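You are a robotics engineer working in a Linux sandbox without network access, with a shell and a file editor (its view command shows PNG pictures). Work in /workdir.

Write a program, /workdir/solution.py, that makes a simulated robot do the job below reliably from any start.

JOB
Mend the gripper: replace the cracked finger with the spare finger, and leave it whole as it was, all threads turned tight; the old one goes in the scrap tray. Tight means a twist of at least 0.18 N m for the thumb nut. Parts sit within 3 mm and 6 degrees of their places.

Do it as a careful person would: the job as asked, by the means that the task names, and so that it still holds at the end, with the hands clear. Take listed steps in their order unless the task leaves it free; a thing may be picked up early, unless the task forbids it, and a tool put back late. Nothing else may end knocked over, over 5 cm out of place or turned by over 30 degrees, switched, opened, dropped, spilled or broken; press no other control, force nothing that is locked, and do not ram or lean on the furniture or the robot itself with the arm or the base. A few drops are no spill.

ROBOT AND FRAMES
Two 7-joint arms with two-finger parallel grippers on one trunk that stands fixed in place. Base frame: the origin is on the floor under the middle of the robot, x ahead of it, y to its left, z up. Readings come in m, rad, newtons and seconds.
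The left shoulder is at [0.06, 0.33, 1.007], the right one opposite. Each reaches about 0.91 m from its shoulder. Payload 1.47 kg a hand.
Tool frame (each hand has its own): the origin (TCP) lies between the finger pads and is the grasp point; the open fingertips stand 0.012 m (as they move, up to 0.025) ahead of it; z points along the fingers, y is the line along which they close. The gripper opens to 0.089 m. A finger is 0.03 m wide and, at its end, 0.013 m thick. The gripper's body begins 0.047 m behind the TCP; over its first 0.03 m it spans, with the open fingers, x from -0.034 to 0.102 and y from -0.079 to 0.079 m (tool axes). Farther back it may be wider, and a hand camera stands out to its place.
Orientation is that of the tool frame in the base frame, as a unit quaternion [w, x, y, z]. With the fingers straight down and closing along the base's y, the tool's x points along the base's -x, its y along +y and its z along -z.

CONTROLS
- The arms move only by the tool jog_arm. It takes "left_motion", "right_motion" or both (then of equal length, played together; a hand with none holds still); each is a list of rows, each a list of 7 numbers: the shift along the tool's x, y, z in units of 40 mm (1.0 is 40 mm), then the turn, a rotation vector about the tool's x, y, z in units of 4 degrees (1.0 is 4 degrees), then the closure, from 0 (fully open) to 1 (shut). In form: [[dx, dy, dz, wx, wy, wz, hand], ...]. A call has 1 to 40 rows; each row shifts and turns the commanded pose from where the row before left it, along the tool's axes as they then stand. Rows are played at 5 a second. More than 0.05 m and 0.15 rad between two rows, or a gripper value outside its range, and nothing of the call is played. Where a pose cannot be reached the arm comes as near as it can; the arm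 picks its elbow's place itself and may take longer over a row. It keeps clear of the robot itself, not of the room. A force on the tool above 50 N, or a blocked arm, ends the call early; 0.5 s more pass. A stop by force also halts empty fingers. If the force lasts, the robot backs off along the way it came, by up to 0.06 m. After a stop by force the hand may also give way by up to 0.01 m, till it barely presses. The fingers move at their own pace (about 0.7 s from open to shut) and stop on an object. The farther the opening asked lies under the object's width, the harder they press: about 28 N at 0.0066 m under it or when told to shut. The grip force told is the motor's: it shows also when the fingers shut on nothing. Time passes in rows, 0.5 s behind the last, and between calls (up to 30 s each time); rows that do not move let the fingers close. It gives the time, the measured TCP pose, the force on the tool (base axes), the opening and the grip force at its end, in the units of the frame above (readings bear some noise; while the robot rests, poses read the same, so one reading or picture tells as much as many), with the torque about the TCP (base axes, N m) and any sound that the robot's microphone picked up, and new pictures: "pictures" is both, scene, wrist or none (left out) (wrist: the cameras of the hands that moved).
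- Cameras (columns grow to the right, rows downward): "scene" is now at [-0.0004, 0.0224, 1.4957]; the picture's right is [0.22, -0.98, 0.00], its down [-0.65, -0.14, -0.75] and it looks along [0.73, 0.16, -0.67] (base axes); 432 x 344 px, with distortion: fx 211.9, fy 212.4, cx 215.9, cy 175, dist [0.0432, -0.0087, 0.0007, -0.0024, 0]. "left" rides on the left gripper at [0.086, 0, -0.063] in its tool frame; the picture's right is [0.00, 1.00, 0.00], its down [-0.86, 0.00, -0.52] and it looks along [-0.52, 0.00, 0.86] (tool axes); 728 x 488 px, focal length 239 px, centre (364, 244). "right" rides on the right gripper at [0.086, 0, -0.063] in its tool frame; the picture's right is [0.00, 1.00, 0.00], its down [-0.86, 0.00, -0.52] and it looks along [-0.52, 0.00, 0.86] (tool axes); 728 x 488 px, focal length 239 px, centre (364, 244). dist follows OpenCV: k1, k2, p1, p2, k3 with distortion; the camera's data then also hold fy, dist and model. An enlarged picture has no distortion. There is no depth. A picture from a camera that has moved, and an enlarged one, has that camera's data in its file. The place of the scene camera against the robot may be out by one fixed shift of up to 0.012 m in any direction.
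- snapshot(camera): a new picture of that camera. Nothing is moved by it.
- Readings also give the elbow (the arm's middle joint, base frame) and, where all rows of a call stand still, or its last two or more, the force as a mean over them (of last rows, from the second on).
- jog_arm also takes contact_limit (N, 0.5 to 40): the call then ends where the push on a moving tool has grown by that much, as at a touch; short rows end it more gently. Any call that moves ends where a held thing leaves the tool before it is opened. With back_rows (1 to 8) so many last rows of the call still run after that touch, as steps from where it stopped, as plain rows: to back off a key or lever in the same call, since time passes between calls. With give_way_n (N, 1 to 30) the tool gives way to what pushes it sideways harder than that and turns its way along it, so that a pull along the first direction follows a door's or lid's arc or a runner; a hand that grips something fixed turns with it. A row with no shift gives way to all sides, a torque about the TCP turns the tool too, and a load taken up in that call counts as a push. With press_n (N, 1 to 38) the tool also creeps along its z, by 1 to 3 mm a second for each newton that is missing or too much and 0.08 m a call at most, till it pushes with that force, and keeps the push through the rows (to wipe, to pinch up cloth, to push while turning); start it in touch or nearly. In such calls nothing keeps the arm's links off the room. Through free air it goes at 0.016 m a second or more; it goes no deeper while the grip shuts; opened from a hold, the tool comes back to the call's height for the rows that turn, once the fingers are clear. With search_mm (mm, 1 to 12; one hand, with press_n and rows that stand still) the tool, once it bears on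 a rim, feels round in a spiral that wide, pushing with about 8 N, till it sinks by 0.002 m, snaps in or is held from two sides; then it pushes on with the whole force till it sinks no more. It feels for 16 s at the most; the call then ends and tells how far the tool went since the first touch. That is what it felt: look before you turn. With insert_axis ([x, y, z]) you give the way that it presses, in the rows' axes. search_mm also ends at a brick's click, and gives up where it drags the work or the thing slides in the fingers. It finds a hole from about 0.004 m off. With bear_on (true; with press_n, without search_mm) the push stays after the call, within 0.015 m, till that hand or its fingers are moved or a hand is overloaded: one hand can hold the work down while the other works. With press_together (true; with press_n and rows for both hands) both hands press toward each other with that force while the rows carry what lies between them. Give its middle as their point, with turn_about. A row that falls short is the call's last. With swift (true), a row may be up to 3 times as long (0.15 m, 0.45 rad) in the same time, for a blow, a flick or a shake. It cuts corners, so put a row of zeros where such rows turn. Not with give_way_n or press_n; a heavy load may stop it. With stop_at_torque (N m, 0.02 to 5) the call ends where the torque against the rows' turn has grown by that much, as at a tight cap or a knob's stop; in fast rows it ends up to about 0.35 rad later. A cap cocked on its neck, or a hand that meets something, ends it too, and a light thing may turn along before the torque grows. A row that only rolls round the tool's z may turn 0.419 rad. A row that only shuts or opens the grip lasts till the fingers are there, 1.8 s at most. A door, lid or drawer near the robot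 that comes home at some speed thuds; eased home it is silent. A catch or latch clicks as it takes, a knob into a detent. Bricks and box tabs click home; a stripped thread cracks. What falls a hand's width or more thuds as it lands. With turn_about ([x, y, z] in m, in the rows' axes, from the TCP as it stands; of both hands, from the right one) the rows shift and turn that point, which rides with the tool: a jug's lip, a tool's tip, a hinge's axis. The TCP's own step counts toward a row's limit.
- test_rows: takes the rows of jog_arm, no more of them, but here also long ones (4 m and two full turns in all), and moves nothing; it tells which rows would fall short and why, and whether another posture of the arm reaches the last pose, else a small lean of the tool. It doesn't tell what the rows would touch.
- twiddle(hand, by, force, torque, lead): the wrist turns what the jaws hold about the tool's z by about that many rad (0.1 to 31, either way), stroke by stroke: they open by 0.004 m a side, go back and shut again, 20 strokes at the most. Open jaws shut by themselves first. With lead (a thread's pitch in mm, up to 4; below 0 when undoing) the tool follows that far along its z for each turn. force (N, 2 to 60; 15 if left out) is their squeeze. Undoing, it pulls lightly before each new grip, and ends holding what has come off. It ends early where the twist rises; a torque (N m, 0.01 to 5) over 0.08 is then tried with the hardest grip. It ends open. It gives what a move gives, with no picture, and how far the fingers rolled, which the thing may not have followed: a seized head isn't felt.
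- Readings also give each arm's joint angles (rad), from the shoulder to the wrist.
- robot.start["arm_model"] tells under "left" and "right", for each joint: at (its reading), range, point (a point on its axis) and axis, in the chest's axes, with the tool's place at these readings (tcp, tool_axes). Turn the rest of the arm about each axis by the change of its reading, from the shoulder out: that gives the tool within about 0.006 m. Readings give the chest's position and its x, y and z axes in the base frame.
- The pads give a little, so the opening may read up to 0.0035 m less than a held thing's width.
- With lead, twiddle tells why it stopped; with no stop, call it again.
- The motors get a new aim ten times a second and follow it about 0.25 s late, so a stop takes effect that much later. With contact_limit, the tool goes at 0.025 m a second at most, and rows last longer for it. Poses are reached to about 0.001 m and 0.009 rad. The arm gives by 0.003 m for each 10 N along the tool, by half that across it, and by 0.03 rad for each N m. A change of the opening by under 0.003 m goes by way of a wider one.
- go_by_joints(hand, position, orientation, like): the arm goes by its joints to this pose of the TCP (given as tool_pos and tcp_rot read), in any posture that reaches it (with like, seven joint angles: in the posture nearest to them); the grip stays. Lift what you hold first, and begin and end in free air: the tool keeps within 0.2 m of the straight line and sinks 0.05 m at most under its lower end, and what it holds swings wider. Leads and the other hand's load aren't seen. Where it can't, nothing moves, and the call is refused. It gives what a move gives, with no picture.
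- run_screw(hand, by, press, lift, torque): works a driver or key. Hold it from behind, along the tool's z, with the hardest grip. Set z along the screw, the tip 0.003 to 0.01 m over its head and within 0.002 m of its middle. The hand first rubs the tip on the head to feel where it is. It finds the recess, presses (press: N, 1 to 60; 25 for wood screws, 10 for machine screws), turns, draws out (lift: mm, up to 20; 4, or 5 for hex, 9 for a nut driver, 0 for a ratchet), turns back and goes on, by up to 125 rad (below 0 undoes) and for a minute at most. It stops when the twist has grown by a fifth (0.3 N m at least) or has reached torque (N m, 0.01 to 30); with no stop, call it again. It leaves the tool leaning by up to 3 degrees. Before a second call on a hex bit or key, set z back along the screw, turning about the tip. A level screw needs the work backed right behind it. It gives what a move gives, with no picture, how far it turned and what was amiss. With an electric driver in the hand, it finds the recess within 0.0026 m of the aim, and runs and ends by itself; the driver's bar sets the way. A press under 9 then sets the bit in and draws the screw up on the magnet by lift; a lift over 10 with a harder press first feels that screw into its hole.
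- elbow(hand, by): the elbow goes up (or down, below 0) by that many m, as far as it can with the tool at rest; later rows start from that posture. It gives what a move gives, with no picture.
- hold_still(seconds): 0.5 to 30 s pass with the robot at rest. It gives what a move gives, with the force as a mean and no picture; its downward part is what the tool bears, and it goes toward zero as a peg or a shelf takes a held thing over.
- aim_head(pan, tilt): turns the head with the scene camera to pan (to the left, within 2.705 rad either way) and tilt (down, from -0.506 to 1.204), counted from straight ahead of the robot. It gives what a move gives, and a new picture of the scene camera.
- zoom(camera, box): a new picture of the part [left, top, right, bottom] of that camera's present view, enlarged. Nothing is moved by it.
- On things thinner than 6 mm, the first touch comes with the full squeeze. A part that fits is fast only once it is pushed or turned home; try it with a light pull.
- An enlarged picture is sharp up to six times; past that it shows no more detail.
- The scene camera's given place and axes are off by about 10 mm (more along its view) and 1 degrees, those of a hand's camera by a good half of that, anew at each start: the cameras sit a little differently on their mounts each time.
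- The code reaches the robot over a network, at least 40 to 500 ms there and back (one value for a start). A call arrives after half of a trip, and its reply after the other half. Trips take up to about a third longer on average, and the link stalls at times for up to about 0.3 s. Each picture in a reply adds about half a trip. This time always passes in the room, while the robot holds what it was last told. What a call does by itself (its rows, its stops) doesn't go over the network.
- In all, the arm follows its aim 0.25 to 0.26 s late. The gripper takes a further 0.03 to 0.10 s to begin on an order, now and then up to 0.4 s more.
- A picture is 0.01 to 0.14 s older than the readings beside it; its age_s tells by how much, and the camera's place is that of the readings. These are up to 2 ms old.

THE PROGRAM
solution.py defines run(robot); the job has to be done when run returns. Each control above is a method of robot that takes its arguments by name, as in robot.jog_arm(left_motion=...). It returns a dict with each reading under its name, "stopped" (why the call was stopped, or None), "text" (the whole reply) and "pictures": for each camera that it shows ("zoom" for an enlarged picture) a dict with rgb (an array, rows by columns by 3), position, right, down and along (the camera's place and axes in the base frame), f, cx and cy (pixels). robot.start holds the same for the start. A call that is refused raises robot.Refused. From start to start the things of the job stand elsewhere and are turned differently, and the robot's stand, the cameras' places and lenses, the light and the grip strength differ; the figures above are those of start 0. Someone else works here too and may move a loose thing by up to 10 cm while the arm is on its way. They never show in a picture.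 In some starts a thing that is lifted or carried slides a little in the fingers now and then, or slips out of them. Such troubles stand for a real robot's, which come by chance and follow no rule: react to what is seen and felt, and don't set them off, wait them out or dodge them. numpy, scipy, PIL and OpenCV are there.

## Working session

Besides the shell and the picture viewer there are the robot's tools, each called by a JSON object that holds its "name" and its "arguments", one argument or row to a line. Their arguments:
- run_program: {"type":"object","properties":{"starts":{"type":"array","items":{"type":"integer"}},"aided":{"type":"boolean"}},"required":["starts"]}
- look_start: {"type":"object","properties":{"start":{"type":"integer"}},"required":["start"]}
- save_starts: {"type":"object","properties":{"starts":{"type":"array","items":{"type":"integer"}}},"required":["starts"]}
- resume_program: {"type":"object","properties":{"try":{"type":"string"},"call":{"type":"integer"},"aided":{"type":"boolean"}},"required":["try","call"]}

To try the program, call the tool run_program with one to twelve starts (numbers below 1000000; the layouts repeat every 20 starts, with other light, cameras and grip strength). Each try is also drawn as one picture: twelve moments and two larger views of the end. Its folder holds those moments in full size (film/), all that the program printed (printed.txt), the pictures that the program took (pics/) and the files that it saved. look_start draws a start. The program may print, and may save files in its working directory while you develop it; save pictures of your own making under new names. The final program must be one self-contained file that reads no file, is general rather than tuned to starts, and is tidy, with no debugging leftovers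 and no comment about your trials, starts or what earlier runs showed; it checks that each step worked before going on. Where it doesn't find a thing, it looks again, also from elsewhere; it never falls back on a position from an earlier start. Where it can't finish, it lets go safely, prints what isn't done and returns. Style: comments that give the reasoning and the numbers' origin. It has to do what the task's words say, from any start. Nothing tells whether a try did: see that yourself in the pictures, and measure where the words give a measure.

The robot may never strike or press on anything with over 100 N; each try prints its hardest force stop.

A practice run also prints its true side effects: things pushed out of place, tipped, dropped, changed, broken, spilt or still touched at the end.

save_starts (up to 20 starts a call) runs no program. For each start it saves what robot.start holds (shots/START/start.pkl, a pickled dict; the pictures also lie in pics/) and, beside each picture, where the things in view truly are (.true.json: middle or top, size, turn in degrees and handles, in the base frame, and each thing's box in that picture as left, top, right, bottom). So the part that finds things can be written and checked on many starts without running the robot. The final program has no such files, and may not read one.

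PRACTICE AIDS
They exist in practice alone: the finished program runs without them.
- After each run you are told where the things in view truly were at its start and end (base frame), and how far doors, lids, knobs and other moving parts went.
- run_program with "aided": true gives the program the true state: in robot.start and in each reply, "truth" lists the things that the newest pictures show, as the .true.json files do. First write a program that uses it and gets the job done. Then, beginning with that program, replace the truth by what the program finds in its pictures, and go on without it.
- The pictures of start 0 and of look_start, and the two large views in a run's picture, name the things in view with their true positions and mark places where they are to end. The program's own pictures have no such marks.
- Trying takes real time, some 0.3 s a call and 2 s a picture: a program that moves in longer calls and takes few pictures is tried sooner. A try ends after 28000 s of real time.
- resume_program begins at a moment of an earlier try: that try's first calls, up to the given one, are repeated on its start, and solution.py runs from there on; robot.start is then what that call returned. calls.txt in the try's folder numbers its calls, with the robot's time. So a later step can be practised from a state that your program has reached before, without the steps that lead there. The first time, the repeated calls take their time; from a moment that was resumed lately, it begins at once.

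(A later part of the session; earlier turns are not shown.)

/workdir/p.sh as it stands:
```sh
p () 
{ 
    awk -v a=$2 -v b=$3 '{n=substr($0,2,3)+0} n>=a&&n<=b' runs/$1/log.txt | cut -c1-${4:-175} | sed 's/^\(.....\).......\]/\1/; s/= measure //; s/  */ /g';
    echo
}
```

```bash
cd /workdir && . ./p.sh; p 037_start2042 100 115 220 | sed 's/ q \[[^]]*\]//'; p 037_start2040 76 86 220 | sed 's/ q \[[^]]*\]//'; p 037_start2059 96 106 220 | sed 's/ q \[[^]]*\]//'; ls runs/037_start2042 | grep -v '^fit'; ls runs/037_start2042/film
```

```text
[100 305.9] jog l le=23 co=6 [-27.4 1.1 76.2] y0.7 t179.9 F [0 0 0] w 35.8 
[101 307.1] jog l le=2 [-27.6 -0.5 75.6] y0.7 t180.0 F [ 0 -1 0] w 20.0 
[102 311.4] jog l le=18 co=6 [-29.1 -0.2 110.2] y0.7 t179.9 F [ 0 0 -1] w 20.0 
[102 311.4] > place left in the scrap tray
[102 311.4] > deliver left in the scrap tray
[103 311.4] left cracked finger 0.91 [-0.8 0.2 84.1] y0.6 t1.6
[103 311.4] = inspect left True [28.3 0. 26.1] pitch -1.6
[104 316.0] jog l le=18 [ 14.7 279. 65.7] y-0.3 t178.7 F [ 0 0 -1] w 20.0 
[104 316.0] > find scrap tray left
[105 316.0] = spot_tray 0.25 s0.46 s0.46 [ 6.1 277.1 -0.1] y-0.1 t0.0
[106 316.0] left cracked finger 0.89 [ 42.4 279. 38.9] y-0.2 t0.6
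[106 316.0] = inspect left True [28.3 -0. 26.1] pitch -1.7
[107 321.5] jog l le=19 co=6 [ 16.9 273.7 31.4] y-0.2 t178.2 F [0 0 2] w 20.0 
[108 322.7] jog l le=2 [ 15.6 276.3 29.8] y-0.2 t178.1 F [ 0 0 -1] w 34.2 
[109 323.8] jog l le=2 [ 15.3 275.9 63.2] y-0.0 t178.2 F [0 0 0] w 34.2 
[109 323.8] > find cracked finger left
[110 323.8] left cracked finger 1.00 [ 42.5 280.2 4.6] y0.6 t0.3
[111 323.8] = spot_tray 0.12 s0.43 s0.32 [ 1.6 283.1 0. ] y-0.1 t0.0
[111 323.8] > bring thumb nut on the bench
[111 323.8] > pick thumb nut on the bench
[111 323.8] = plan_grasp thumb nut on the bench None
[111 323.8] > drag_out thumb nut
[112 325.8] jog l le=2 [ 15.7 276.1 62.8] y-0.2 t178.2 F [0 0 0] w 2.0 
[113 330.3] jog l le=19 [-23.8 -39.3 111. ] y-89.5 t179.6 F [0 0 0] w 2.0 
[114 330.3] left gripper 0.59 [ 0.1 36.2 0.8] y-0.0 t0.1
[115 337.9] jog l le=33 co=6 [-25.7 -39.3 53.3] y-90.3 t179.5 F [0 1 1] w 2.0 stopped in row 33 (left hand): TOUCH

[ 76 301.9] jog l le=18 co=6 [-30.5 -0. 110.3] y0.0 t179.6 F [ 0 1 -2] w 19.7 
[ 76 301.9] > place left in the scrap tray
[ 76 301.9] > deliver left in the scrap tray
[ 77 301.9] left cracked finger 0.82 [-2.2 0.2 84. ] y0.2 t2.7
[ 77 301.9] = inspect left True [28.5 -0.1 26.1] pitch -3.0
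[ 78 306.9] jog l le=18 [ 16. 275.4 65.2] y-0.8 t177.4 F [-1 1 -1] w 19.7 
[ 78 306.9] > find scrap tray left
[ 79 306.9] = spot_tray 0.25 s0.46 s0.46 [ 5.6 275.9 0.3] y-0.3 t0.0
[ 80 306.9] left cracked finger 0.85 [ 43.3 275.2 38. ] y-0.6 t0.5
[ 80 306.9] = inspect left True [28.6 -0.2 26. ] pitch -3.1
[ 81 313.1] jog l le=18 co=6 [ 14.7 276.2 32. ] y-0.7 t177.0 F [0 0 2] w 19.7 
[ 82 314.6] jog l le=2 [ 15.6 276.5 30.3] y-0.3 t176.8 F [0 0 0] w 34.0 
[ 83 315.8] jog l le=2 [ 15.2 276.4 62.1] y-0.3 t176.8 F [ 0 0 -1] w 34.0 
[ 83 315.8] > find cracked finger left
[ 84 315.8] left cracked finger 0.91 [ 43.1 274.2 3.4] y-0.8 t0.3
[ 85 315.8] = spot_tray 0.12 s0.43 s0.42 [ 5.6 275.9 0.3] y-0.3 t0.0
[ 85 315.8] > bring thumb nut on the bench
[ 85 315.8] > bring collar on the bench
[ 85 315.8] > bring spare finger on the stud
[ 85 315.8] > pick spare finger on the stud
[ 85 315.8] = plan_grasp spare finger on the stud left [-116.9 -172.4 27.1] y-79.4 t180.0 open 0.036
[ 86 323.9] jog l le=29 [-116.8 -173.2 62.2] y-79.6 t179.6 F [0 1 0] w 34.0 
[ 86 323.9] > find spare finger left

[ 96 312.1] jog l le=17 co=6 [-30.1 -0.4 107.6] y0.0 t179.7 F [0 0 0] w 20.1 
[ 96 312.1] > place left in the scrap tray
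[ 96 312.1] > deliver left in the scrap tray
[ 97 312.1] left cracked finger 0.79 [-0.6 -0.4 81.5] y0.1 t0.6
[ 97 312.1] = inspect left True [29.4 -0.1 26.2] pitch 0.8
[ 98 316.7] jog l le=18 [ 7.9 275.7 66. ] y-0.4 t179.4 F [0 0 0] w 20.1 
[ 98 316.7] > find scrap tray left
[ 99 316.7] = spot_tray 0.25 s0.50 s0.49 [ 4.1 275.8 1.2] y-0.3 t0.0
[100 316.7] left cracked finger 0.82 [ 37.9 275.5 40.5] y-0.3 t0.3
[100 316.7] = inspect left True [29.8 -0.2 25.8] pitch 0.5
[101 322.4] jog l le=20 co=6 [ 14.8 275.8 30. ] y-0.6 t179.4 F [0 0 3] w 20.1 
[102 323.6] jog l le=2 [ 15.3 275.9 29.9] y-0.7 t179.3 F [-1 -1 2] w 34.0 
[103 324.8] jog l le=2 [ 13.7 276.1 60.7] y-0.4 t179.2 F [0 0 1] w 34.0 
[103 324.8] > find cracked finger left
[104 324.8] left cracked finger 0.92 [ 43.7 270.8 4.5] y-0.1 t0.1
[105 324.8] = spot_tray 0.12 s0.44 s0.36 [ 4.1 275.8 1.2] y-0.3 t0.0
[105 324.8] > bring thumb nut on the bench
[105 324.8] > bring collar on the bench
[105 324.8] > bring spare finger on the stud
[105 324.8] > pick spare finger on the stud
[105 324.8] = plan_grasp spare finger on the stud right [ 46.9 -118.1 27.6] y-20.9 t180.0 open 0.036
[106 330.5] jog l le=22 [-275.7 429.9 306.2] y10.8 t179.9 F [0 0 1] w 34.0 

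calls.txt
film
film.png
log.txt
pics
printed.txt
solution.py
sweep004.pkl
sweep005.pkl
sweep009.pkl
sweep011.pkl
sweep012.pkl
sweep052.pkl
sweep059.pkl
sweep081.pkl
sweep088.pkl
sweep105.pkl
sweep111.pkl
sweep123.pkl
00_0s.png
01_16s.png
02_102s.png
03_176s.png
04_224s.png
05_266s.png
06_300s.png
07_361s.png
08_408s.png
09_455s.png
10_603s.png
11_678s.png
```

{"name": "run_program", "arguments": {
  "starts": [3000,3001,3002,3003,3004,3005,3006,3007,3008,3009,3010,3011]
}}

```text
start 3000: the program ran to its end; ended at 547 s after 177 calls; force stops 0; side effects: none; picture: runs/038_start3000/film.png
truly, at the start (base frame, m): orange finger middle [0.621, 0.136, 0.794], turned -90.0 degrees; clamp collar middle [0.657, 0.136, 0.804], turned -90.0 degrees; spare finger middle [0.54, -0.102, 0.746], turned -169.0 degrees; clamp collar middle [0.657, 0.064, 0.804], turned -90.0 degrees; thumb nut middle [0.657, 0.136, 0.817], turned -90.0 degrees; thumb nut middle [0.657, 0.064, 0.817], turned -90.0 degrees; cracked finger middle [0.621, 0.064, 0.794], turned -90.0 degrees; scrap tray top [0.66, 0.34, 0.744], turned 90.0 degrees; scrap tray middle [0.66, 0.34, 0.754], turned -90.0 degrees
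truly, at the end (base frame, m): orange finger middle [0.621, 0.136, 0.794], turned -90.0 degrees; spare finger middle [0.621, 0.064, 0.794], turned -90.0 degrees; clamp collar middle [0.657, 0.064, 0.804], turned -76.0 degrees; thumb nut middle [0.657, 0.136, 0.817], turned -90.0 degrees; thumb nut middle [0.657, 0.064, 0.817], turned -166.0 degrees; cracked finger middle [0.662, 0.342, 0.75], turned -90.0 degrees; scrap tray top [0.66, 0.34, 0.744], turned 90.0 degrees; scrap tray middle [0.66, 0.34, 0.754], turned -90.0 degrees
The gripper is mended.

start 3001: the program ran to its end; ended at 590 s after 173 calls; force stops 0; side effects: none; picture: runs/038_start3001/film.png
truly, at the start (base frame, m): orange finger middle [0.621, 0.136, 0.794], turned -90.0 degrees; clamp collar middle [0.657, 0.136, 0.804], turned -90.0 degrees; spare finger middle [0.68, -0.135, 0.746], turned 57.0 degrees; clamp collar middle [0.657, 0.064, 0.804], turned -90.0 degrees; thumb nut middle [0.657, 0.136, 0.817], turned -90.0 degrees; thumb nut middle [0.657, 0.064, 0.817], turned -90.0 degrees; cracked finger middle [0.621, 0.064, 0.794], turned -90.0 degrees; scrap tray top [0.66, 0.34, 0.744], turned 90.0 degrees; scrap tray middle [0.66, 0.34, 0.754], turned -90.0 degrees
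truly, at the end (base frame, m): orange finger middle [0.621, 0.136, 0.794], turned -90.0 degrees; spare finger middle [0.621, 0.064, 0.794], turned -90.0 degrees; clamp collar middle [0.657, 0.065, 0.804], turned -135.0 degrees; thumb nut middle [0.657, 0.136, 0.817], turned -90.0 degrees; thumb nut middle [0.657, 0.064, 0.817], turned -166.0 degrees; cracked finger middle [0.662, 0.344, 0.75], turned -90.0 degrees; scrap tray top [0.66, 0.34, 0.744], turned 90.0 degrees; scrap tray middle [0.66, 0.34, 0.754], turned -90.0 degrees
The gripper is mended.

start 3002: the program ran to its end; ended at 616 s after 200 calls; force stops 0; side effects: none; picture: runs/038_start3002/film.png
truly, at the start (base frame, m): orange finger middle [0.62, 0.036, 0.794], turned -90.0 degrees; clamp collar middle [0.657, 0.036, 0.804], turned -90.0 degrees; spare finger middle [0.603, -0.207, 0.746], turned 105.0 degrees; clamp collar middle [0.657, -0.036, 0.804], turned -90.0 degrees; thumb nut middle [0.657, 0.036, 0.817], turned -90.0 degrees; thumb nut middle [0.657, -0.036, 0.817], turned -90.0 degrees; cracked finger middle [0.621, -0.036, 0.794], turned -90.0 degrees; scrap tray top [0.66, 0.24, 0.744], turned 90.0 degrees
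truly, at the end (base frame, m): orange finger middle [0.62, 0.036, 0.794], turned -90.0 degrees; spare finger middle [0.62, -0.036, 0.794], turned -90.0 degrees; clamp collar middle [0.658, -0.036, 0.804], turned -94.0 degrees; thumb nut middle [0.657, 0.036, 0.817], turned -90.0 degrees; thumb nut middle [0.657, -0.036, 0.817], turned -152.0 degrees; cracked finger middle [0.659, 0.241, 0.75], turned -90.0 degrees; scrap tray top [0.66, 0.24, 0.744], turned 90.0 degrees; scrap tray middle [0.66, 0.24, 0.754], turned -90.0 degrees
The gripper is mended.

start 3003: the program ran to its end; ended at 577 s after 182 calls; force stops 0; side effects: none; picture: runs/038_start3003/film.png
truly, at the start (base frame, m): orange finger middle [0.671, 0.036, 0.794], turned -90.0 degrees; clamp collar middle [0.707, 0.036, 0.804], turned -90.0 degrees; spare finger middle [0.672, -0.227, 0.746], turned -73.0 degrees; clamp collar middle [0.707, -0.036, 0.804], turned -90.0 degrees; thumb nut middle [0.707, 0.036, 0.817], turned -90.0 degrees; thumb nut middle [0.707, -0.036, 0.817], turned -90.0 degrees; cracked finger middle [0.671, -0.036, 0.794], turned -90.0 degrees; scrap tray top [0.649, 0.121, 0.744], turned -19.0 degrees; scrap tray middle [0.649, 0.121, 0.754], turned 161.0 degrees
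truly, at the end (base frame, m): orange finger middle [0.671, 0.036, 0.794], turned -90.0 degrees; clamp collar middle [0.707, 0.036, 0.804], turned -90.0 degrees; spare finger middle [0.671, -0.036, 0.794], turned -90.0 degrees; clamp collar middle [0.707, -0.035, 0.804], turned -85.0 degrees; thumb nut middle [0.707, 0.036, 0.817], turned -90.0 degrees; thumb nut middle [0.707, -0.036, 0.817], turned 166.0 degrees; cracked finger middle [0.653, 0.123, 0.75], turned 159.0 degrees; scrap tray top [0.649, 0.121, 0.744], turned -19.0 degrees
The gripper is mended.

start 3004: the program ran to its end; ended at 620 s after 193 calls; force stops 0; side effects: none; picture: runs/038_start3004/film.png
truly, at the start (base frame, m): orange finger middle [0.671, 0.036, 0.794], turned -90.0 degrees; clamp collar middle [0.707, 0.036, 0.804], turned -90.0 degrees; spare finger middle [0.651, -0.196, 0.746], turned 121.0 degrees; clamp collar middle [0.707, -0.036, 0.804], turned -90.0 degrees; thumb nut middle [0.707, 0.036, 0.817], turned -90.0 degrees; thumb nut middle [0.707, -0.036, 0.817], turned -90.0 degrees; cracked finger middle [0.671, -0.036, 0.794], turned -90.0 degrees; scrap tray top [0.71, 0.24, 0.744], turned 90.0 degrees; scrap tray middle [0.71, 0.24, 0.754], turned -90.0 degrees
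truly, at the end (base frame, m): orange finger middle [0.671, 0.036, 0.794], turned -90.0 degrees; spare finger middle [0.671, -0.036, 0.794], turned -90.0 degrees; clamp collar middle [0.707, -0.035, 0.804], turned 155.0 degrees; thumb nut middle [0.707, 0.036, 0.817], turned -90.0 degrees; thumb nut middle [0.707, -0.036, 0.817], turned -56.0 degrees; cracked finger middle [0.709, 0.239, 0.75], turned -90.0 degrees; scrap tray top [0.71, 0.24, 0.744], turned 90.0 degrees
The gripper is mended.

start 3005: the program ran to its end; ended at 675 s after 265 calls; force stops 0; side effects: none; picture: runs/038_start3005/film.png
truly, at the start (base frame, m): orange finger middle [0.413, 0.464, 0.794], turned -45.0 degrees; clamp collar middle [0.439, 0.49, 0.804], turned -45.0 degrees; spare finger middle [0.643, 0.377, 0.746], turned -144.0 degrees; clamp collar middle [0.49, 0.439, 0.804], turned -45.0 degrees; thumb nut middle [0.439, 0.49, 0.817], turned -45.0 degrees; thumb nut middle [0.49, 0.439, 0.817], turned -45.0 degrees; cracked finger middle [0.464, 0.413, 0.794], turned -45.0 degrees; scrap tray top [0.379, 0.396, 0.744], turned -134.0 degrees; scrap tray middle [0.379, 0.396, 0.754], turned 46.0 degrees; leaflet middle [0.667, 0.721, 0.873], turned -53.0 degrees
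truly, at the end (base frame, m): orange finger middle [0.413, 0.464, 0.794], turned -45.0 degrees; spare finger middle [0.464, 0.413, 0.794], turned -45.0 degrees; clamp collar middle [0.491, 0.439, 0.804], turned -84.0 degrees; thumb nut middle [0.439, 0.49, 0.817], turned -45.0 degrees; thumb nut middle [0.49, 0.439, 0.817], turned 98.0 degrees; cracked finger middle [0.372, 0.387, 0.75], turned -132.0 degrees; scrap tray top [0.379, 0.396, 0.744], turned -134.0 degrees; scrap tray middle [0.379, 0.396, 0.754], turned 46.0 degrees
Searching, as the thumb nut slipped out.
Searching, as the thumb nut slipped out.
The gripper is mended.

start 3006: the program ran to its end; ended at 604 s after 176 calls; force stops 0; side effects: none; picture: runs/038_start3006/film.png
truly, at the start (base frame, m): orange finger middle [0.449, 0.429, 0.794], turned -45.0 degrees; clamp collar middle [0.474, 0.455, 0.804], turned -45.0 degrees; spare finger middle [0.574, 0.222, 0.746], turned 162.0 degrees; clamp collar middle [0.525, 0.404, 0.804], turned -45.0 degrees; thumb nut middle [0.474, 0.455, 0.817], turned -45.0 degrees; thumb nut middle [0.525, 0.404, 0.817], turned -45.0 degrees; cracked finger middle [0.5, 0.378, 0.794], turned -45.0 degrees; scrap tray top [0.429, 0.36, 0.744], turned 26.0 degrees; scrap tray middle [0.429, 0.36, 0.754], turned -154.0 degrees
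truly, at the end (base frame, m): orange finger middle [0.449, 0.429, 0.794], turned -45.0 degrees; clamp collar middle [0.474, 0.455, 0.804], turned -45.0 degrees; spare finger middle [0.5, 0.378, 0.794], turned -45.0 degrees; clamp collar middle [0.525, 0.403, 0.804], turned -79.0 degrees; thumb nut middle [0.474, 0.455, 0.817], turned -45.0 degrees; thumb nut middle [0.525, 0.404, 0.817], turned 166.0 degrees; cracked finger middle [0.419, 0.358, 0.75], turned -142.0 degrees; scrap tray top [0.429, 0.36, 0.744], turned 26.0 degrees; scrap tray middle [0.429, 0.36, 0.754], turned -154.0 degrees
The gripper is mended.

start 3007: the program ran to its end; ended at 587 s after 173 calls; force stops 0; side effects: none; picture: runs/038_start3007/film.png
truly, at the start (base frame, m): orange finger middle [0.62, 0.036, 0.794], turned -90.0 degrees; clamp collar middle [0.657, 0.036, 0.804], turned -90.0 degrees; spare finger middle [0.616, -0.16, 0.746], turned -157.0 degrees; clamp collar middle [0.657, -0.036, 0.804], turned -90.0 degrees; thumb nut middle [0.657, 0.036, 0.817], turned -90.0 degrees; thumb nut middle [0.657, -0.036, 0.817], turned -90.0 degrees; cracked finger middle [0.621, -0.036, 0.794], turned -90.0 degrees; scrap tray top [0.572, 0.096, 0.744], turned 169.0 degrees; scrap tray middle [0.572, 0.096, 0.754], turned -11.0 degrees
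truly, at the end (base frame, m): orange finger middle [0.62, 0.036, 0.794], turned -90.0 degrees; clamp collar middle [0.657, 0.036, 0.804], turned -90.0 degrees; spare finger middle [0.621, -0.036, 0.794], turned -90.0 degrees; clamp collar middle [0.657, -0.035, 0.804], turned -94.0 degrees; thumb nut middle [0.657, 0.036, 0.817], turned -90.0 degrees; thumb nut middle [0.657, -0.036, 0.817], turned -131.0 degrees; cracked finger middle [0.573, 0.098, 0.75], turned -41.0 degrees; scrap tray top [0.572, 0.096, 0.744], turned 169.0 degrees
The gripper is mended.

start 3008: the program ran to its end; ended at 675 s after 216 calls; force stops 0; side effects: none; picture: runs/038_start3008/film.png
truly, at the start (base frame, m): orange finger middle [0.62, 0.036, 0.794], turned -90.0 degrees; clamp collar middle [0.657, 0.036, 0.804], turned -90.0 degrees; spare finger middle [0.737, -0.185, 0.746], turned 130.0 degrees; clamp collar middle [0.657, -0.036, 0.804], turned -90.0 degrees; thumb nut middle [0.657, 0.036, 0.817], turned -90.0 degrees; thumb nut middle [0.657, -0.036, 0.817], turned -90.0 degrees; cracked finger middle [0.621, -0.036, 0.794], turned -90.0 degrees; scrap tray top [0.66, 0.24, 0.744], turned 90.0 degrees
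truly, at the end (base frame, m): orange finger middle [0.62, 0.036, 0.794], turned -90.0 degrees; spare finger middle [0.62, -0.036, 0.794], turned -90.0 degrees; clamp collar middle [0.657, -0.035, 0.804], turned -71.0 degrees; thumb nut middle [0.657, 0.036, 0.817], turned -90.0 degrees; thumb nut middle [0.657, -0.036, 0.817], turned -81.0 degrees; cracked finger middle [0.661, 0.239, 0.75], turned -91.0 degrees; scrap tray top [0.66, 0.24, 0.744], turned 90.0 degrees; scrap tray middle [0.66, 0.24, 0.754], turned -90.0 degrees
The gripper is mended.

start 3009: the program ran to its end; ended at 615 s after 200 calls; force stops 0; side effects: none; picture: runs/038_start3009/film.png
truly, at the start (base frame, m): orange finger middle [0.62, 0.036, 0.794], turned -90.0 degrees; clamp collar middle [0.657, 0.036, 0.804], turned -90.0 degrees; spare finger middle [0.718, -0.199, 0.746], turned 125.0 degrees; clamp collar middle [0.657, -0.036, 0.804], turned -90.0 degrees; thumb nut middle [0.657, 0.036, 0.817], turned -90.0 degrees; thumb nut middle [0.657, -0.036, 0.817], turned -90.0 degrees; cracked finger middle [0.621, -0.036, 0.794], turned -90.0 degrees; scrap tray top [0.66, 0.24, 0.744], turned 90.0 degrees
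truly, at the end (base frame, m): orange finger middle [0.62, 0.036, 0.794], turned -90.0 degrees; spare finger middle [0.621, -0.036, 0.794], turned -90.0 degrees; clamp collar middle [0.658, -0.036, 0.804], turned -95.0 degrees; thumb nut middle [0.657, 0.036, 0.817], turned -90.0 degrees; thumb nut middle [0.657, -0.036, 0.817], turned -162.0 degrees; cracked finger middle [0.664, 0.24, 0.75], turned -90.0 degrees; scrap tray top [0.66, 0.24, 0.744], turned 90.0 degrees; scrap tray middle [0.66, 0.24, 0.754], turned -90.0 degrees
The gripper is mended.

start 3010: the program ran to its end; ended at 499 s after 292 calls; force stops 0; side effects: none; picture: runs/038_start3010/film.png
truly, at the start (base frame, m): orange finger middle [0.62, 0.036, 0.794], turned -90.0 degrees; clamp collar middle [0.657, 0.036, 0.804], turned -90.0 degrees; spare finger middle [0.596, -0.26, 0.746], turned -83.0 degrees; clamp collar middle [0.657, -0.036, 0.804], turned -90.0 degrees; thumb nut middle [0.657, 0.036, 0.817], turned -90.0 degrees; thumb nut middle [0.657, -0.036, 0.817], turned -90.0 degrees; cracked finger middle [0.621, -0.036, 0.794], turned -90.0 degrees; scrap tray top [0.66, 0.24, 0.744], turned 90.0 degrees
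truly, at the end (base frame, m): orange finger middle [0.62, 0.036, 0.794], turned -90.0 degrees; spare finger middle [0.62, -0.036, 0.794], turned -90.0 degrees; clamp collar middle [0.574, -0.063, 0.744], turned -81.0 degrees; thumb nut middle [0.657, 0.036, 0.817], turned -90.0 degrees; thumb nut middle [0.658, -0.16, 0.749], turned -88.0 degrees; cracked finger middle [0.66, 0.239, 0.75], turned -90.0 degrees; scrap tray top [0.66, 0.24, 0.744], turned 90.0 degrees; scrap tray middle [0.66, 0.24, 0.754], turned -90.0 degrees
Stopped, as the collar could not be put on the stud.
Stopped, as the collar lies where no hand can get at it.
Not done: put the collar on; put the thumb nut on; turn the thumb nut tight.

start 3011: the program ran to its end; ended at 661 s after 185 calls; force stops 0; side effects: none; picture: runs/038_start3011/film.png
truly, at the start (base frame, m): orange finger middle [0.671, 0.036, 0.794], turned -90.0 degrees; clamp collar middle [0.707, 0.036, 0.804], turned -90.0 degrees; spare finger middle [0.584, -0.113, 0.746], turned -107.0 degrees; clamp collar middle [0.707, -0.036, 0.804], turned -90.0 degrees; thumb nut middle [0.707, 0.036, 0.817], turned -90.0 degrees; thumb nut middle [0.707, -0.036, 0.817], turned -90.0 degrees; cracked finger middle [0.671, -0.036, 0.794], turned -90.0 degrees; scrap tray top [0.71, 0.24, 0.744], turned 90.0 degrees
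truly, at the end (base frame, m): orange finger middle [0.671, 0.036, 0.794], turned -90.0 degrees; spare finger middle [0.671, -0.036, 0.794], turned -90.0 degrees; clamp collar middle [0.708, -0.036, 0.804], turned -92.0 degrees; thumb nut middle [0.707, -0.036, 0.817], turned -121.0 degrees; cracked finger middle [0.711, 0.239, 0.75], turned -90.0 degrees; scrap tray top [0.71, 0.24, 0.744], turned 90.0 degrees
The gripper is mended.
```

```bash
cd /workdir && python3 summ.py runs/038_*; . ./p.sh; p 038_start3010 95 200 200 | sed 's/ q \[[^]]*\]//' | head -170
```

```text
038_start3000 177 tw-14 tw-14 tw-7. T@41(z101) P:colL P:craL P:spaL T@96(z82) WIGGLE@99  P:colL P:colL P:thuL tw14. tw14. tw8.0! tw0.0! | gri0.90 spa0.61 thu0.76 col0.79 cra0.77 tray0.38
038_start3001 173 tw-14 tw-14 tw-7. T@41(z98) none@48:spa P:colL P:craL P:spaR OFF@101 [-0.2 1.5 -5. ] 0.003 P:colL P:thuL T@133(z101) tw14. tw14. tw8.0! tw0.0! | gri0.91 spa0.78 thu0.60 col0.95 cra0.83 tray0.39
038_start3002 200 none@12:spa tw-14 tw-14 tw-7. T@47(z99) P:colR none@68:thu P:craL P:spaR none@105:col none@112:col P:spaR P:colR T@145(z90) P:thuR tw14. tw14. tw7.8! tw0.0! | gri0.87 spa0.70 thu0.89 col0.91 cra0.86 tray0.42
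038_start3003 182 tw-14 tw-14 tw-6. T@41(z98) T@44(z98) T@47(z98) P:colR none@68:thu P:craL P:spaR OFF@95 [-3.5 2.4 1.7] 0.004 P:colR T@121(z99) T@127(z86) P:thuR tw14. OFF@157 [-3. -1.7 -3.7] 0.004 tw14. tw7.8! tw0.0! | gri0.91 spa0.79 thu0.83 col0.87 cra0.88 tray0.49
038_start3004 193 none@12:spa tw-14 tw-14 tw-8. T@47(z99) P:colR P:craL P:spaR OFF@98 [-0.3 4.2 -2.7] 0.004 none@107:thu P:spaR P:colR P:thuR tw14. tw14. tw8.1! tw0.0! | gri0.91 spa0.62 thu0.79 col0.81 cra0.91 tray0.40
038_start3005 265 tw-14 tw-14 tw-7. T@41(z98) none@47:tray P:colL P:craL P:thuL P:spaL T@102(z77) P:colL T@120(z101) T@126(z87) SLID@129[-1.   0.   0.7]4 P:thuL  RECOVER@142 P:thuL  RECOVER@158 tilt@166:thu90 P:thuL/23 tilt@169:thu90 none@173:thu inspFail@173 tilt@174:thu108 SLID@174[-2.5  0.  -2.4]18 none@176:tray none@178:cra tilt@179:thu19 SLID@179[ 0.6 -0.1  0.9]-6 tilt@185:thu180 P:thuL/23 tilt@187:thu180 tilt@191:thu180 tilt@192:thu179 none@194:tray none@196:cra tilt@197:thu97 tilt@201:thu90 P:thuL/23 tilt@203:thu90 P:thuL/23 tilt@205:thu90 tilt@209:thu90 tilt@210:thu90 none@212:tray none@214:cra SLID@215[-2.4  0.   6.7]-10 P:thuL T@229(z102) SLID@232[-0.9  0.   1.3]0 tw14. tw14. tw7.6! tw0.3! | gri0.89 spa0.71 thu0.34 col0.89 cra0.73 tray0.38
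038_start3006 176 tw-14 tw-14 tw-6. T@41(z98) T@44(z98) P:colL none@67:spa P:craL P:spaL T@97(z85) WIGGLE@100  P:colL T@120(z89) P:thuL T@138(z101) tw14. tw14. tw8.0! tw0.0! | gri0.88 spa0.77 thu0.63 col0.78 cra0.85 tray0.54
038_start3007 173 tw-14 tw-14 tw-8.off P:colR P:craR P:spaR T@85(z102) T@91(z102) P:colR P:thuR T@134(z103) tw14. tw14. tw7.8! tw0.3! | gri0.88 spa0.73 thu0.81 col0.84 cra0.87 tray0.45
038_start3008 216 none@12:spa tw-14 tw-14 tw-7. P:colR P:craL P:spaR none@98:thu none@100:col none@104:thu none@107:col P:spaR T@122(z99) T@128(z80) WIGGLE@131  P:colR T@150(z102) P:thuR P:thuR tw14. tw14. tw7.8! tw0.0! | gri0.86 spa0.77 thu0.92 col0.87 cra0.75 tray0.46
038_start3009 200 tw-14 tw-14 tw-6. T@41(z98) T@44(z98) P:colR none@66:spa P:craL P:spaR P:spaR P:colR T@133(z102) T@139(z101) P:thuR T@162(z100) tw14. tw14. tw7.8! tw0.3! | gri0.87 spa0.82 thu0.69 col0.86 cra0.82 tray0.42
038_start3010 292 none@12:spa none@14:spa tw-14 tw-14 tw-7. T@45(z100) P:colR T@70(z27) P:craL P:spaR T@104(z83) WIGGLE@107  P:colR P:colR none@127:col P:colR none@137:col P:colR none@146:col P:colR none@156:col P:colR none@167:col P:colR none@177:col P:colR none@188:col P:colR none@198:col P:colR none@209:col P:colR none@220:col P:colR none@230:col P:colR none@241:col P:colR tilt@250:col90 P:colL/12 tilt@259:col90 P:colR/12 tilt@267:col90 P:colR/12 P:colR none@280:col P:colR tilt@290:col72 DRAG@290 | gri0.91 spa0.72 thu0.72 col0.15 cra0.81 tray0.43
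038_start3011 185 tw-14 tw-14 tw-7. T@43(z99) none@50:spa P:colR P:craL P:spaR T@103(z81) WIGGLE@106 OFF@111 [-2.2 -2.6 -5.9] 0.018 P:colR T@125(z102) P:thuR tw14. tw14. tw7.8! tw0.0! | gri0.86 spa0.70 thu0.82 col0.96 cra0.78 tray0.55
[ 95 309.7] jog r ri=20 [ -50.7 -224.4 62.3] y7.0 t179.7 F [0 0 0] w 36.9 
[ 95 309.7] > find spare finger right
[ 96 309.7] right spare finger 0.94 [ -23.7 -220.6 0.4] y7.3 t0.1
[ 97 314.2] jog r ri=19 co=6 [ -53.3 -222.7 27.4] y6.9 t179.7 F [0 0 0] w 36.9 
[ 98 315.5] jog r ri=2 [ -53.3 -222.8 27.4] y6.9 t179.7 F [0 1 0] w 20.1 
[ 99 317.1] jog r ri=5 co=6 [ -52.9 -222.5 35.6] y6.9 t179.6 F [-1 0 0] w 20.1 
[ 99 317.1] > place right on the stud
[ 99 317.1] > deliver right on the stud
[100 317.1] right spare finger 0.86 [ -23.1 -218.8 9.4] y7.0 t0.3
[100 317.1] = inspect right True [29.9 -0. 26.4] pitch 0.0
[101 320.8] jog r ri=15 [-31.6 -0.1 111. ] y0.1 t179.6 F [-1 0 1] w 20.1 
[102 320.8] right gripper 0.92 [-1.2 37.1 -0.2] y0.1 t0.2
[103 320.8] right spare finger 0.76 [-1.6 -0.8 84. ] y0.2 t0.7
[103 320.8] = inspect right True [29.2 -0. 27.1] pitch 0.3
[104 325.5] jog r ri=21 co=6 [-29.2 0.3 83.3] y0.3 t179.5 F [0 0 0] w 20.1 stopped in row 19 (right hand): TOUCH
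[106 326.5] right gripper 0.94 [ 0.3 36.2 1.5] y0.2 t0.1
[107 326.5] right spare finger 0.80 [ 0. 0.4 55.1] y0.3 t0.1
[107 326.5] = inspect right True [29.5 0. 27. ] pitch 0.4
[107 326.5] > wiggle_down
[108 335.0] jog r ri=3 pr=12 se=2 [-29.6 -0.9 74. ] y-0.1 t178.8 F [0 1 0] w 20.1 stopped in row 3 (right hand): it sank and bears again, or is held from tw
[110 336.1] right gripper 0.98 [ 0.6 35.3 -1. ] y0.2 t0.1
[111 336.1] right spare finger 0.80 [-0.4 -0.3 48.4] y-0.1 t0.7
[111 336.1] = inspect right True [29.4 0.1 27.2] pitch 0.5
[112 337.5] jog r ri=2 [-29.7 -1. 74. ] y-0.1 t178.8 F [ 0 0 -1] w 34.1 
[113 338.4] jog r ri=1 [-30.3 -0.3 92.7] y-0.1 t178.8 F [ 0 -1 0] w 34.1 
[114 338.4] right gripper 0.95 [-0.1 36.6 -0.5] y0.2 t0.0
[114 338.4] > find spare finger right
[115 338.4] right spare finger 0.97 [ 0.1 -0.1 49.8] y-0.0 t1.9
[115 338.4] > bring collar on the stud
[115 338.4] > pick collar on the stud
[115 338.4] = plan_grasp collar on the stud right [-80.3 -84.2 27.1] y-0.6 t180.0 open 0.039
[116 339.8] jog r ri=2 [-31. -1.5 92.4] y-0.1 t178.8 F [0 1 0] w 38.9 
[117 341.9] jog r ri=8 [-80.8 -82.1 62.2] y-0.7 t179.6 F [0 1 0] w 38.9 
[117 341.9] > find collar right
[120 341.9] right collar 0.00 0.00 s0.78 0.96 [-83.9 -26.7 0.8] y0.1 t0.2
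[120 341.9] > pick collar on the stud
[120 341.9] = plan_grasp collar on the stud right [-85.3 -31.5 27.8] y73.5 t180.0 open 0.039
[121 346.1] jog r ri=13 [-84.1 -31.3 92.3] y73.5 t179.7 F [0 0 0] w 38.9 
[121 346.1] > find collar right
[127 346.1] right collar s0.25 s0.23 s0.32 0.22 0.17 0.21 s0.29 0.19 0.19 0.18 s0.29 0.18 0.16 0.21 None
[128 350.8] jog r ri=8 [-83.5 -27.4 170.9] y27.6 t174.5 F [ 0 1 -1] w 38.9 
[128 350.8] = calibrate right True [ 86.2 -1.4 -62.4]
[129 350.8] right collar 0.90 [-83.1 -27.2 0.2] y0.1 t0.1
[129 350.8] > pick collar on the stud
[129 350.8] = plan_grasp collar on the stud right [-84.6 -32. 27.2] y73.4 t180.0 open 0.039
[130 353.2] jog r ri=8 [-86.6 -31.9 92.3] y73.5 t179.9 F [0 0 0] w 38.9 
[130 353.2] > find collar right
[137 353.2] right collar 0.27 s0.23 s0.34 0.15 0.21 0.26 s0.26 0.47 0.31 0.35 s0.26 0.10 0.13 0.46 None
[138 358.2] jog r ri=8 [-82.3 -27.6 170.8] y27.5 t174.1 F [ 0 0 -1] w 38.9 
[138 358.2] = calibrate right True [ 86.2 -1.4 -62.4]
[139 358.2] right collar 0.97 [-83.9 -27.2 0.2] y0.1 t0.1
[139 358.2] > pick collar on the stud
[139 358.2] = plan_grasp collar on the stud right [-85.4 -32. 27.2] y73.5 t180.0 open 0.039
[140 360.7] jog r ri=8 [-84.5 -30.5 91.9] y73.6 t179.5 F [0 0 0] w 38.9 
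[140 360.7] > find collar right
[146 360.7] right collar s0.25 s0.24 s0.34 0.14 0.17 0.19 s0.28 0.32 0.32 0.48 s0.26 0.19 0.17 0.22 None
[147 365.3] jog r ri=8 [-83.7 -28.4 170.6] y27.6 t174.3 F [0 0 1] w 38.9 
[147 365.3] = calibrate right True [ 86.2 -1.4 -62.4]
[148 365.3] right collar 0.90 [-83.2 -28. 0.2] y0.1 t0.0
[148 365.3] > pick collar on the stud
[148 365.3] = plan_grasp collar on the stud right [-86. -37.5 27.2] y73.4 t180.0 open 0.039
[149 367.8] jog r ri=8 [-85.5 -37.9 90.9] y73.4 t179.7 F [0 0 0] w 38.9 
[149 367.8] > find collar right
[156 367.8] right collar 0.28 s0.25 s0.34 0.17 0.18 0.18 s0.28 0.43 0.56 0.52 s0.27 0.16 0.15 0.22 None
[157 373.3] jog r ri=8 [-85.2 -27.5 169. ] y27.5 t174.0 F [1 0 0] w 38.9 
[157 373.3] = calibrate right True [ 86.2 -1.4 -62.4]
[158 373.3] right collar 0.95 [-83.8 -27.2 0.3] y0.1 t0.1
[158 373.3] > pick collar on the stud
[158 373.3] = plan_grasp collar on the stud right [-85.2 -32. 27.2] y73.5 t180.0 open 0.039
[159 375.9] jog r ri=8 [-85.1 -31.2 92.2] y73.9 t179.6 F [-1 0 0] w 38.9 
[159 375.9] > find collar right
[167 375.9] right collar 0.15 0.26 s0.35 0.17 0.19 0.15 s0.30 0.14 0.11 0.49 s0.28 0.35 0.35 0.57 None
[168 381.2] jog r ri=8 [-83.2 -27.6 171.2] y27.4 t174.0 F [ 0 -1 1] w 38.9 
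[168 381.2] = calibrate right True [ 86.2 -1.4 -62.4]
[169 381.2] right collar 0.95 [-82.6 -27.1 0.2] y0.1 t0.1
[169 381.2] > pick collar on the stud
[169 381.2] = plan_grasp collar on the stud right [-84. -31.9 27.2] y73.4 t180.0 open 0.039
[170 383.7] jog r ri=8 [-83.9 -32.6 92.5] y73.7 t179.8 F [0 0 0] w 38.9 
[170 383.7] > find collar right
[177 383.7] right collar 0.23 s0.24 s0.33 0.18 0.20 0.18 s0.29 0.14 0.14 0.37 s0.28 0.10 0.12 0.25 None
[178 388.4] jog r ri=8 [-83.2 -26. 168. ] y27.3 t174.4 F [ 1 0 -1] w 38.9 
[178 388.4] = calibrate right True [ 86.2 -1.4 -62.4]
[179 388.4] right collar 0.95 [-82.5 -27.1 0.2] y0.1 t0.1
[179 388.4] > pick collar on the stud
[179 388.4] = plan_grasp collar on the stud right [-83.9 -31.9 27.2] y73.4 t180.0 open 0.039
[180 390.9] jog r ri=8 [-84.6 -33. 94.9] y73.7 t179.6 F [0 0 1] w 38.9 
[180 390.9] > find collar right
[188 390.9] right collar 0.17 0.37 s0.34 0.17 0.24 0.22 s0.30 0.41 0.41 0.55 s0.30 0.21 0.25 0.44 None
[189 395.9] jog r ri=8 [-82.3 -24.9 169.9] y27.4 t174.4 F [0 1 0] w 38.9 
[189 395.9] = calibrate right True [ 86.2 -1.4 -62.4]
[190 395.9] right collar 0.94 [-83.1 -27.1 0.2] y0.1 t0.1
[190 395.9] > pick collar on the stud
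[190 395.9] = plan_grasp collar on the stud right [-84.5 -31.9 27.2] y73.5 t180.0 open 0.039
[191 398.3] jog r ri=8 [-85. -33.2 91.5] y73.6 t180.0 F [0 0 0] w 38.9 
[191 398.3] > find collar right
[198 398.3] right collar 0.28 s0.24 s0.34 0.17 0.20 0.15 s0.28 0.14 0.14 0.27 s0.25 0.11 0.12 0.18 None
[199 403.0] jog r ri=8 [-83.7 -26.2 172.1] y27.7 t174.5 F [1 0 0] w 38.9 
[199 403.0] = calibrate right True [ 86.2 -1.4 -62.4]
[200 403.0] right collar 0.97 [-84.2 -26.3 0.2] y0.1 t0.1
[200 403.0] > pick collar on the stud
[200 403.0] = plan_grasp collar on the stud right [-87.4 -30.1 27.2] y50.7 t180.0 open 0.039
```

View /workdir/runs/038_start3010/film.png

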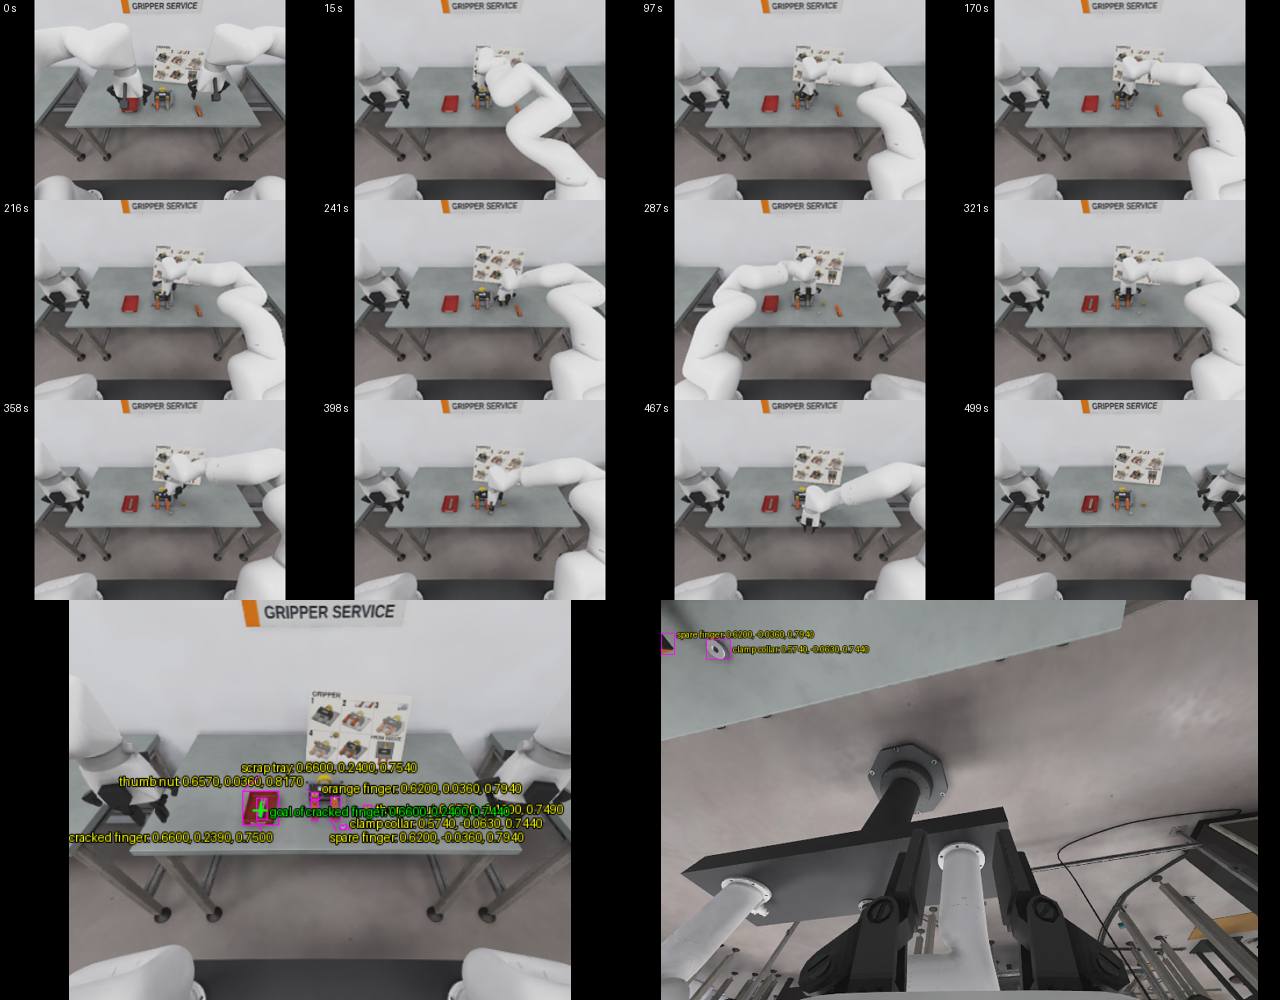

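```bash
cd /workdir && ls runs/038_start3010 | grep -E "fit(12[2-9]|24[5-9]|250|25[6-9]|290)" | grep jpg; ls runs/038_start3010/pics | sed -n 1,400p | tr '\n' ' ' | cut -c1-1500; . ./p.sh; p 038_start3010 241 292 200 | sed 's/ q \[[^]]*\]//' | head -80
```

```text
fit122.jpg
fit122b.jpg
fit124.jpg
fit124b.jpg
fit125.jpg
fit125b.jpg
fit125c.jpg
fit126.jpg
fit126b.jpg
fit126c.jpg
fit127.jpg
fit127b.jpg
fit127c.jpg
fit129.jpg
fit245.jpg
fit245b.jpg
fit247.jpg
fit247b.jpg
fit248.jpg
fit248b.jpg
fit248c.jpg
fit249.jpg
fit249b.jpg
fit249c.jpg
fit250.jpg
fit250b.jpg
fit250c.jpg
fit257.jpg
fit257b.jpg
fit257c.jpg
fit258.jpg
fit258b.jpg
fit258c.jpg
fit259.jpg
fit259b.jpg
fit259c.jpg
fit290.jpg
fit290b.jpg
fit290c.jpg
000_left.json 000_left.png 000_right.json 000_right.png 000_scene.json 000_scene.png 001_zoom.json 001_zoom.png 002_zoom.json 002_zoom.png 003_zoom.json 003_zoom.png 004_zoom.json 004_zoom.png 005_zoom.json 005_zoom.png 011_right.json 011_right.png 012_zoom.json 012_zoom.png 013_right.json 013_right.png 014_right.json 014_right.png 016_right.json 016_right.png 019_right.json 019_right.png 020_zoom.json 020_zoom.png 024_zoom.json 024_zoom.png 025_zoom.json 025_zoom.png 033_zoom.json 033_zoom.png 034_zoom.json 034_zoom.png 041_zoom.json 041_zoom.png 042_zoom.json 042_zoom.png 050_zoom.json 050_zoom.png 051_zoom.json 051_zoom.png 059_zoom.json 059_zoom.png 061_zoom.json 061_zoom.png 062_zoom.json 062_zoom.png 067_zoom.json 067_zoom.png 069_zoom.json 069_zoom.png 070_zoom.json 070_zoom.png 074_zoom.json 074_zoom.png 077_zoom.json 077_zoom.png 078_zoom.json 078_zoom.png 079_right.json 079_right.png 080_zoom.json 080_zoom.png 081_zoom.json 081_zoom.png 086_zoom.json 086_zoom.png 092_zoom.json 092_zoom.png 093_zoom.json 093_zoom.png 098_zoom.json 098_zoom.png 100_left.json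 100_left.png 101_zoom.json 101_zoom.png 105_zoom.json 105_zoom.png 106_left.json 106_left.png 111_zoom.json 111_zoom.png 115_zoom.json 115_zoom.png 118_zoom.json 118_zoom.png 119_zoom.json 119_zoom.png 122_zoom.json 122_zoom.png 123_zoom.json 123_zoom.png 126_zoom.json 126_zoom.png 127_zoom.json 127_zoom.png 131_zoom.json 131_zoom.png 132_zoom.json 132_zoom.png 135_zoom.json 135_zoom.png 136_right.json 136_right.p
[241 427.1] right collar 0.17 0.26 s0.34 0.14 0.16 0.17 s0.30 0.18 0.10 0.26 s0.29 0.12 0.12 0.23 None
[242 432.2] jog r ri=8 [-84.6 -29.9 169.5] y27.1 t174.2 F [-1 0 -1] w 38.9 
[242 432.2] = calibrate right True [ 86.2 -1.4 -62.4]
[243 432.2] right collar 0.95 [-83.9 -28.1 0.3] y0.1 t0.1
[243 432.2] > pick collar on the stud
[243 432.2] = plan_grasp collar on the stud right [-86.7 -37.7 27.3] y73.4 t180.0 open 0.039
[244 435.1] jog r ri=9 [-85.9 -37.8 62.9] y73.3 t179.7 F [0 0 0] w 38.9 
[244 435.1] > find collar right
[250 435.1] right collar s0.24 s0.23 s0.28 0.16 0.14 0.13 s0.27 0.59 0.62 0.55 s0.27 0.16 0.13 0.22 [-298.4 6.5 11.4] y9.3 t90.0
[250 435.1] > pick collar on the stud
[250 435.1] = plan_grasp collar on the stud left [-295.5 -11.2 29.5] y-80.7 t168.5 open 0.039
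[251 442.9] jog r ri=24 [-275.8 -354.9 306.3] y-11.2 t179.9 F [0 0 0] w 38.9 
[252 443.9] go_ r [-275.4 -356.3 307.6] y-11.3 t180.0 F [-1 0 0] w 38.9 
[253 445.0] jog l le=2 [-278.9 425.4 307.3] y11.6 t179.9 F [-1 0 0] w 38.8 
[254 451.1] jog l le=27 [-293.6 -11.3 63.5] y-81.0 t168.5 F [0 0 0] w 38.8 
[254 451.1] > find collar left
[259 451.1] left collar s0.23 s0.22 s0.35 0.67 0.66 0.15 s0.33 0.10 0.09 0.19 s0.32 0.11 0.12 0.15 [-263.7 -2. 11.3] y75.7 t90.0
[259 451.1] > pick collar on the stud
[259 451.1] = plan_grasp collar on the stud right [-246.4 -6.4 29.5] y-14.3 t168.5 open 0.039
[260 459.6] jog l le=27 [-280.9 425.4 309.5] y12.0 t179.9 F [0 1 1] w 38.8 
[261 460.4] go_ l [-277.8 424.5 306.9] y11.8 t179.9 F [-1 0 0] w 38.8 
[262 465.6] jog r ri=23 [-248. -5. 64.3] y-14.2 t168.7 F [ 0 -1 0] w 38.9 
[262 465.6] > find collar right
[267 465.6] right collar 0.12 s0.31 0.12 0.69 s0.22 s0.21 s0.36 0.24 0.24 0.23 s0.28 0.15 0.60 0.85 [-320.3 -55.7 12. ] y-170.3 t89.9
[268 472.9] jog r ri=23 [-277.6 -356. 305.7] y-11.7 t179.9 F [0 1 1] w 38.9 
[269 473.7] go_ r [-276.8 -353.1 306.8] y-11.6 t179.8 F [0 0 0] w 38.9 
[269 473.7] > bring collar on the stud
[269 473.7] > pick collar on the stud
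[269 473.7] = plan_grasp collar on the stud right [-323.3 -38.1 30.1] y99.7 t168.5 open 0.039
[270 478.8] jog r ri=22 [-323.3 -37.8 65.6] y100.3 t168.8 F [ 0 0 -1] w 38.9 
[270 478.8] > find collar right
[273 478.8] right collar 0.24 0.14 0.19 s0.46 0.42 0.73 [-90.6 -24.1 2.6] y0.1 t1.9
[273 478.8] > pick collar on the stud
[273 478.8] = plan_grasp collar on the stud right [-93.8 -28.1 29.3] y51.2 t180.0 open 0.039
[274 482.9] jog r ri=13 [-95.5 -29. 62.8] y50.8 t179.7 F [ 0 1 -1] w 38.9 
[274 482.9] > find collar right
[280 482.9] right collar s0.25 s0.23 s0.31 0.50 0.49 0.50 s0.28 0.50 0.51 0.51 s0.25 0.10 0.10 0.51 None
[281 487.3] jog r ri=8 [-90.2 -26.1 170.1] y28.5 t174.2 F [0 0 0] w 38.9 
[281 487.3] = calibrate right True [ 86.2 -1.4 -62.4]
[282 487.3] right collar 1.00 [-83.9 -26.6 0.2] y0.1 t0.0
[282 487.3] > pick collar on the stud
[282 487.3] = plan_grasp collar on the stud right [-85.3 -31.4 27.2] y73.5 t180.0 open 0.039
[283 489.8] jog r ri=8 [-84.7 -31. 92.8] y73.5 t179.8 F [0 0 0] w 38.9 
[283 489.8] > find collar right
[290 489.8] right collar 0.22 s0.23 s0.34 0.17 0.20 0.20 s0.28 0.12 0.07 0.18 s0.26 0.21 0.06 0.60 [-12.1 20.6 7.5] y91.7 t71.6
[290 489.8] > pick collar on the stud
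[290 489.8] = plan_grasp collar on the stud None
[290 489.8] > drag_out collar
[291 498.1] jog r ri=23 [-276.8 -354.7 306.8] y-11.2 t179.7 F [-1 0 0] w 38.9 
[292 498.9] go_ r [-276.2 -355.4 309. ] y-11.1 t179.7 F [0 0 1] w 38.9 
[292 498.9] stud [657.1 -35.8 739.5] -0.1432045773509436
```

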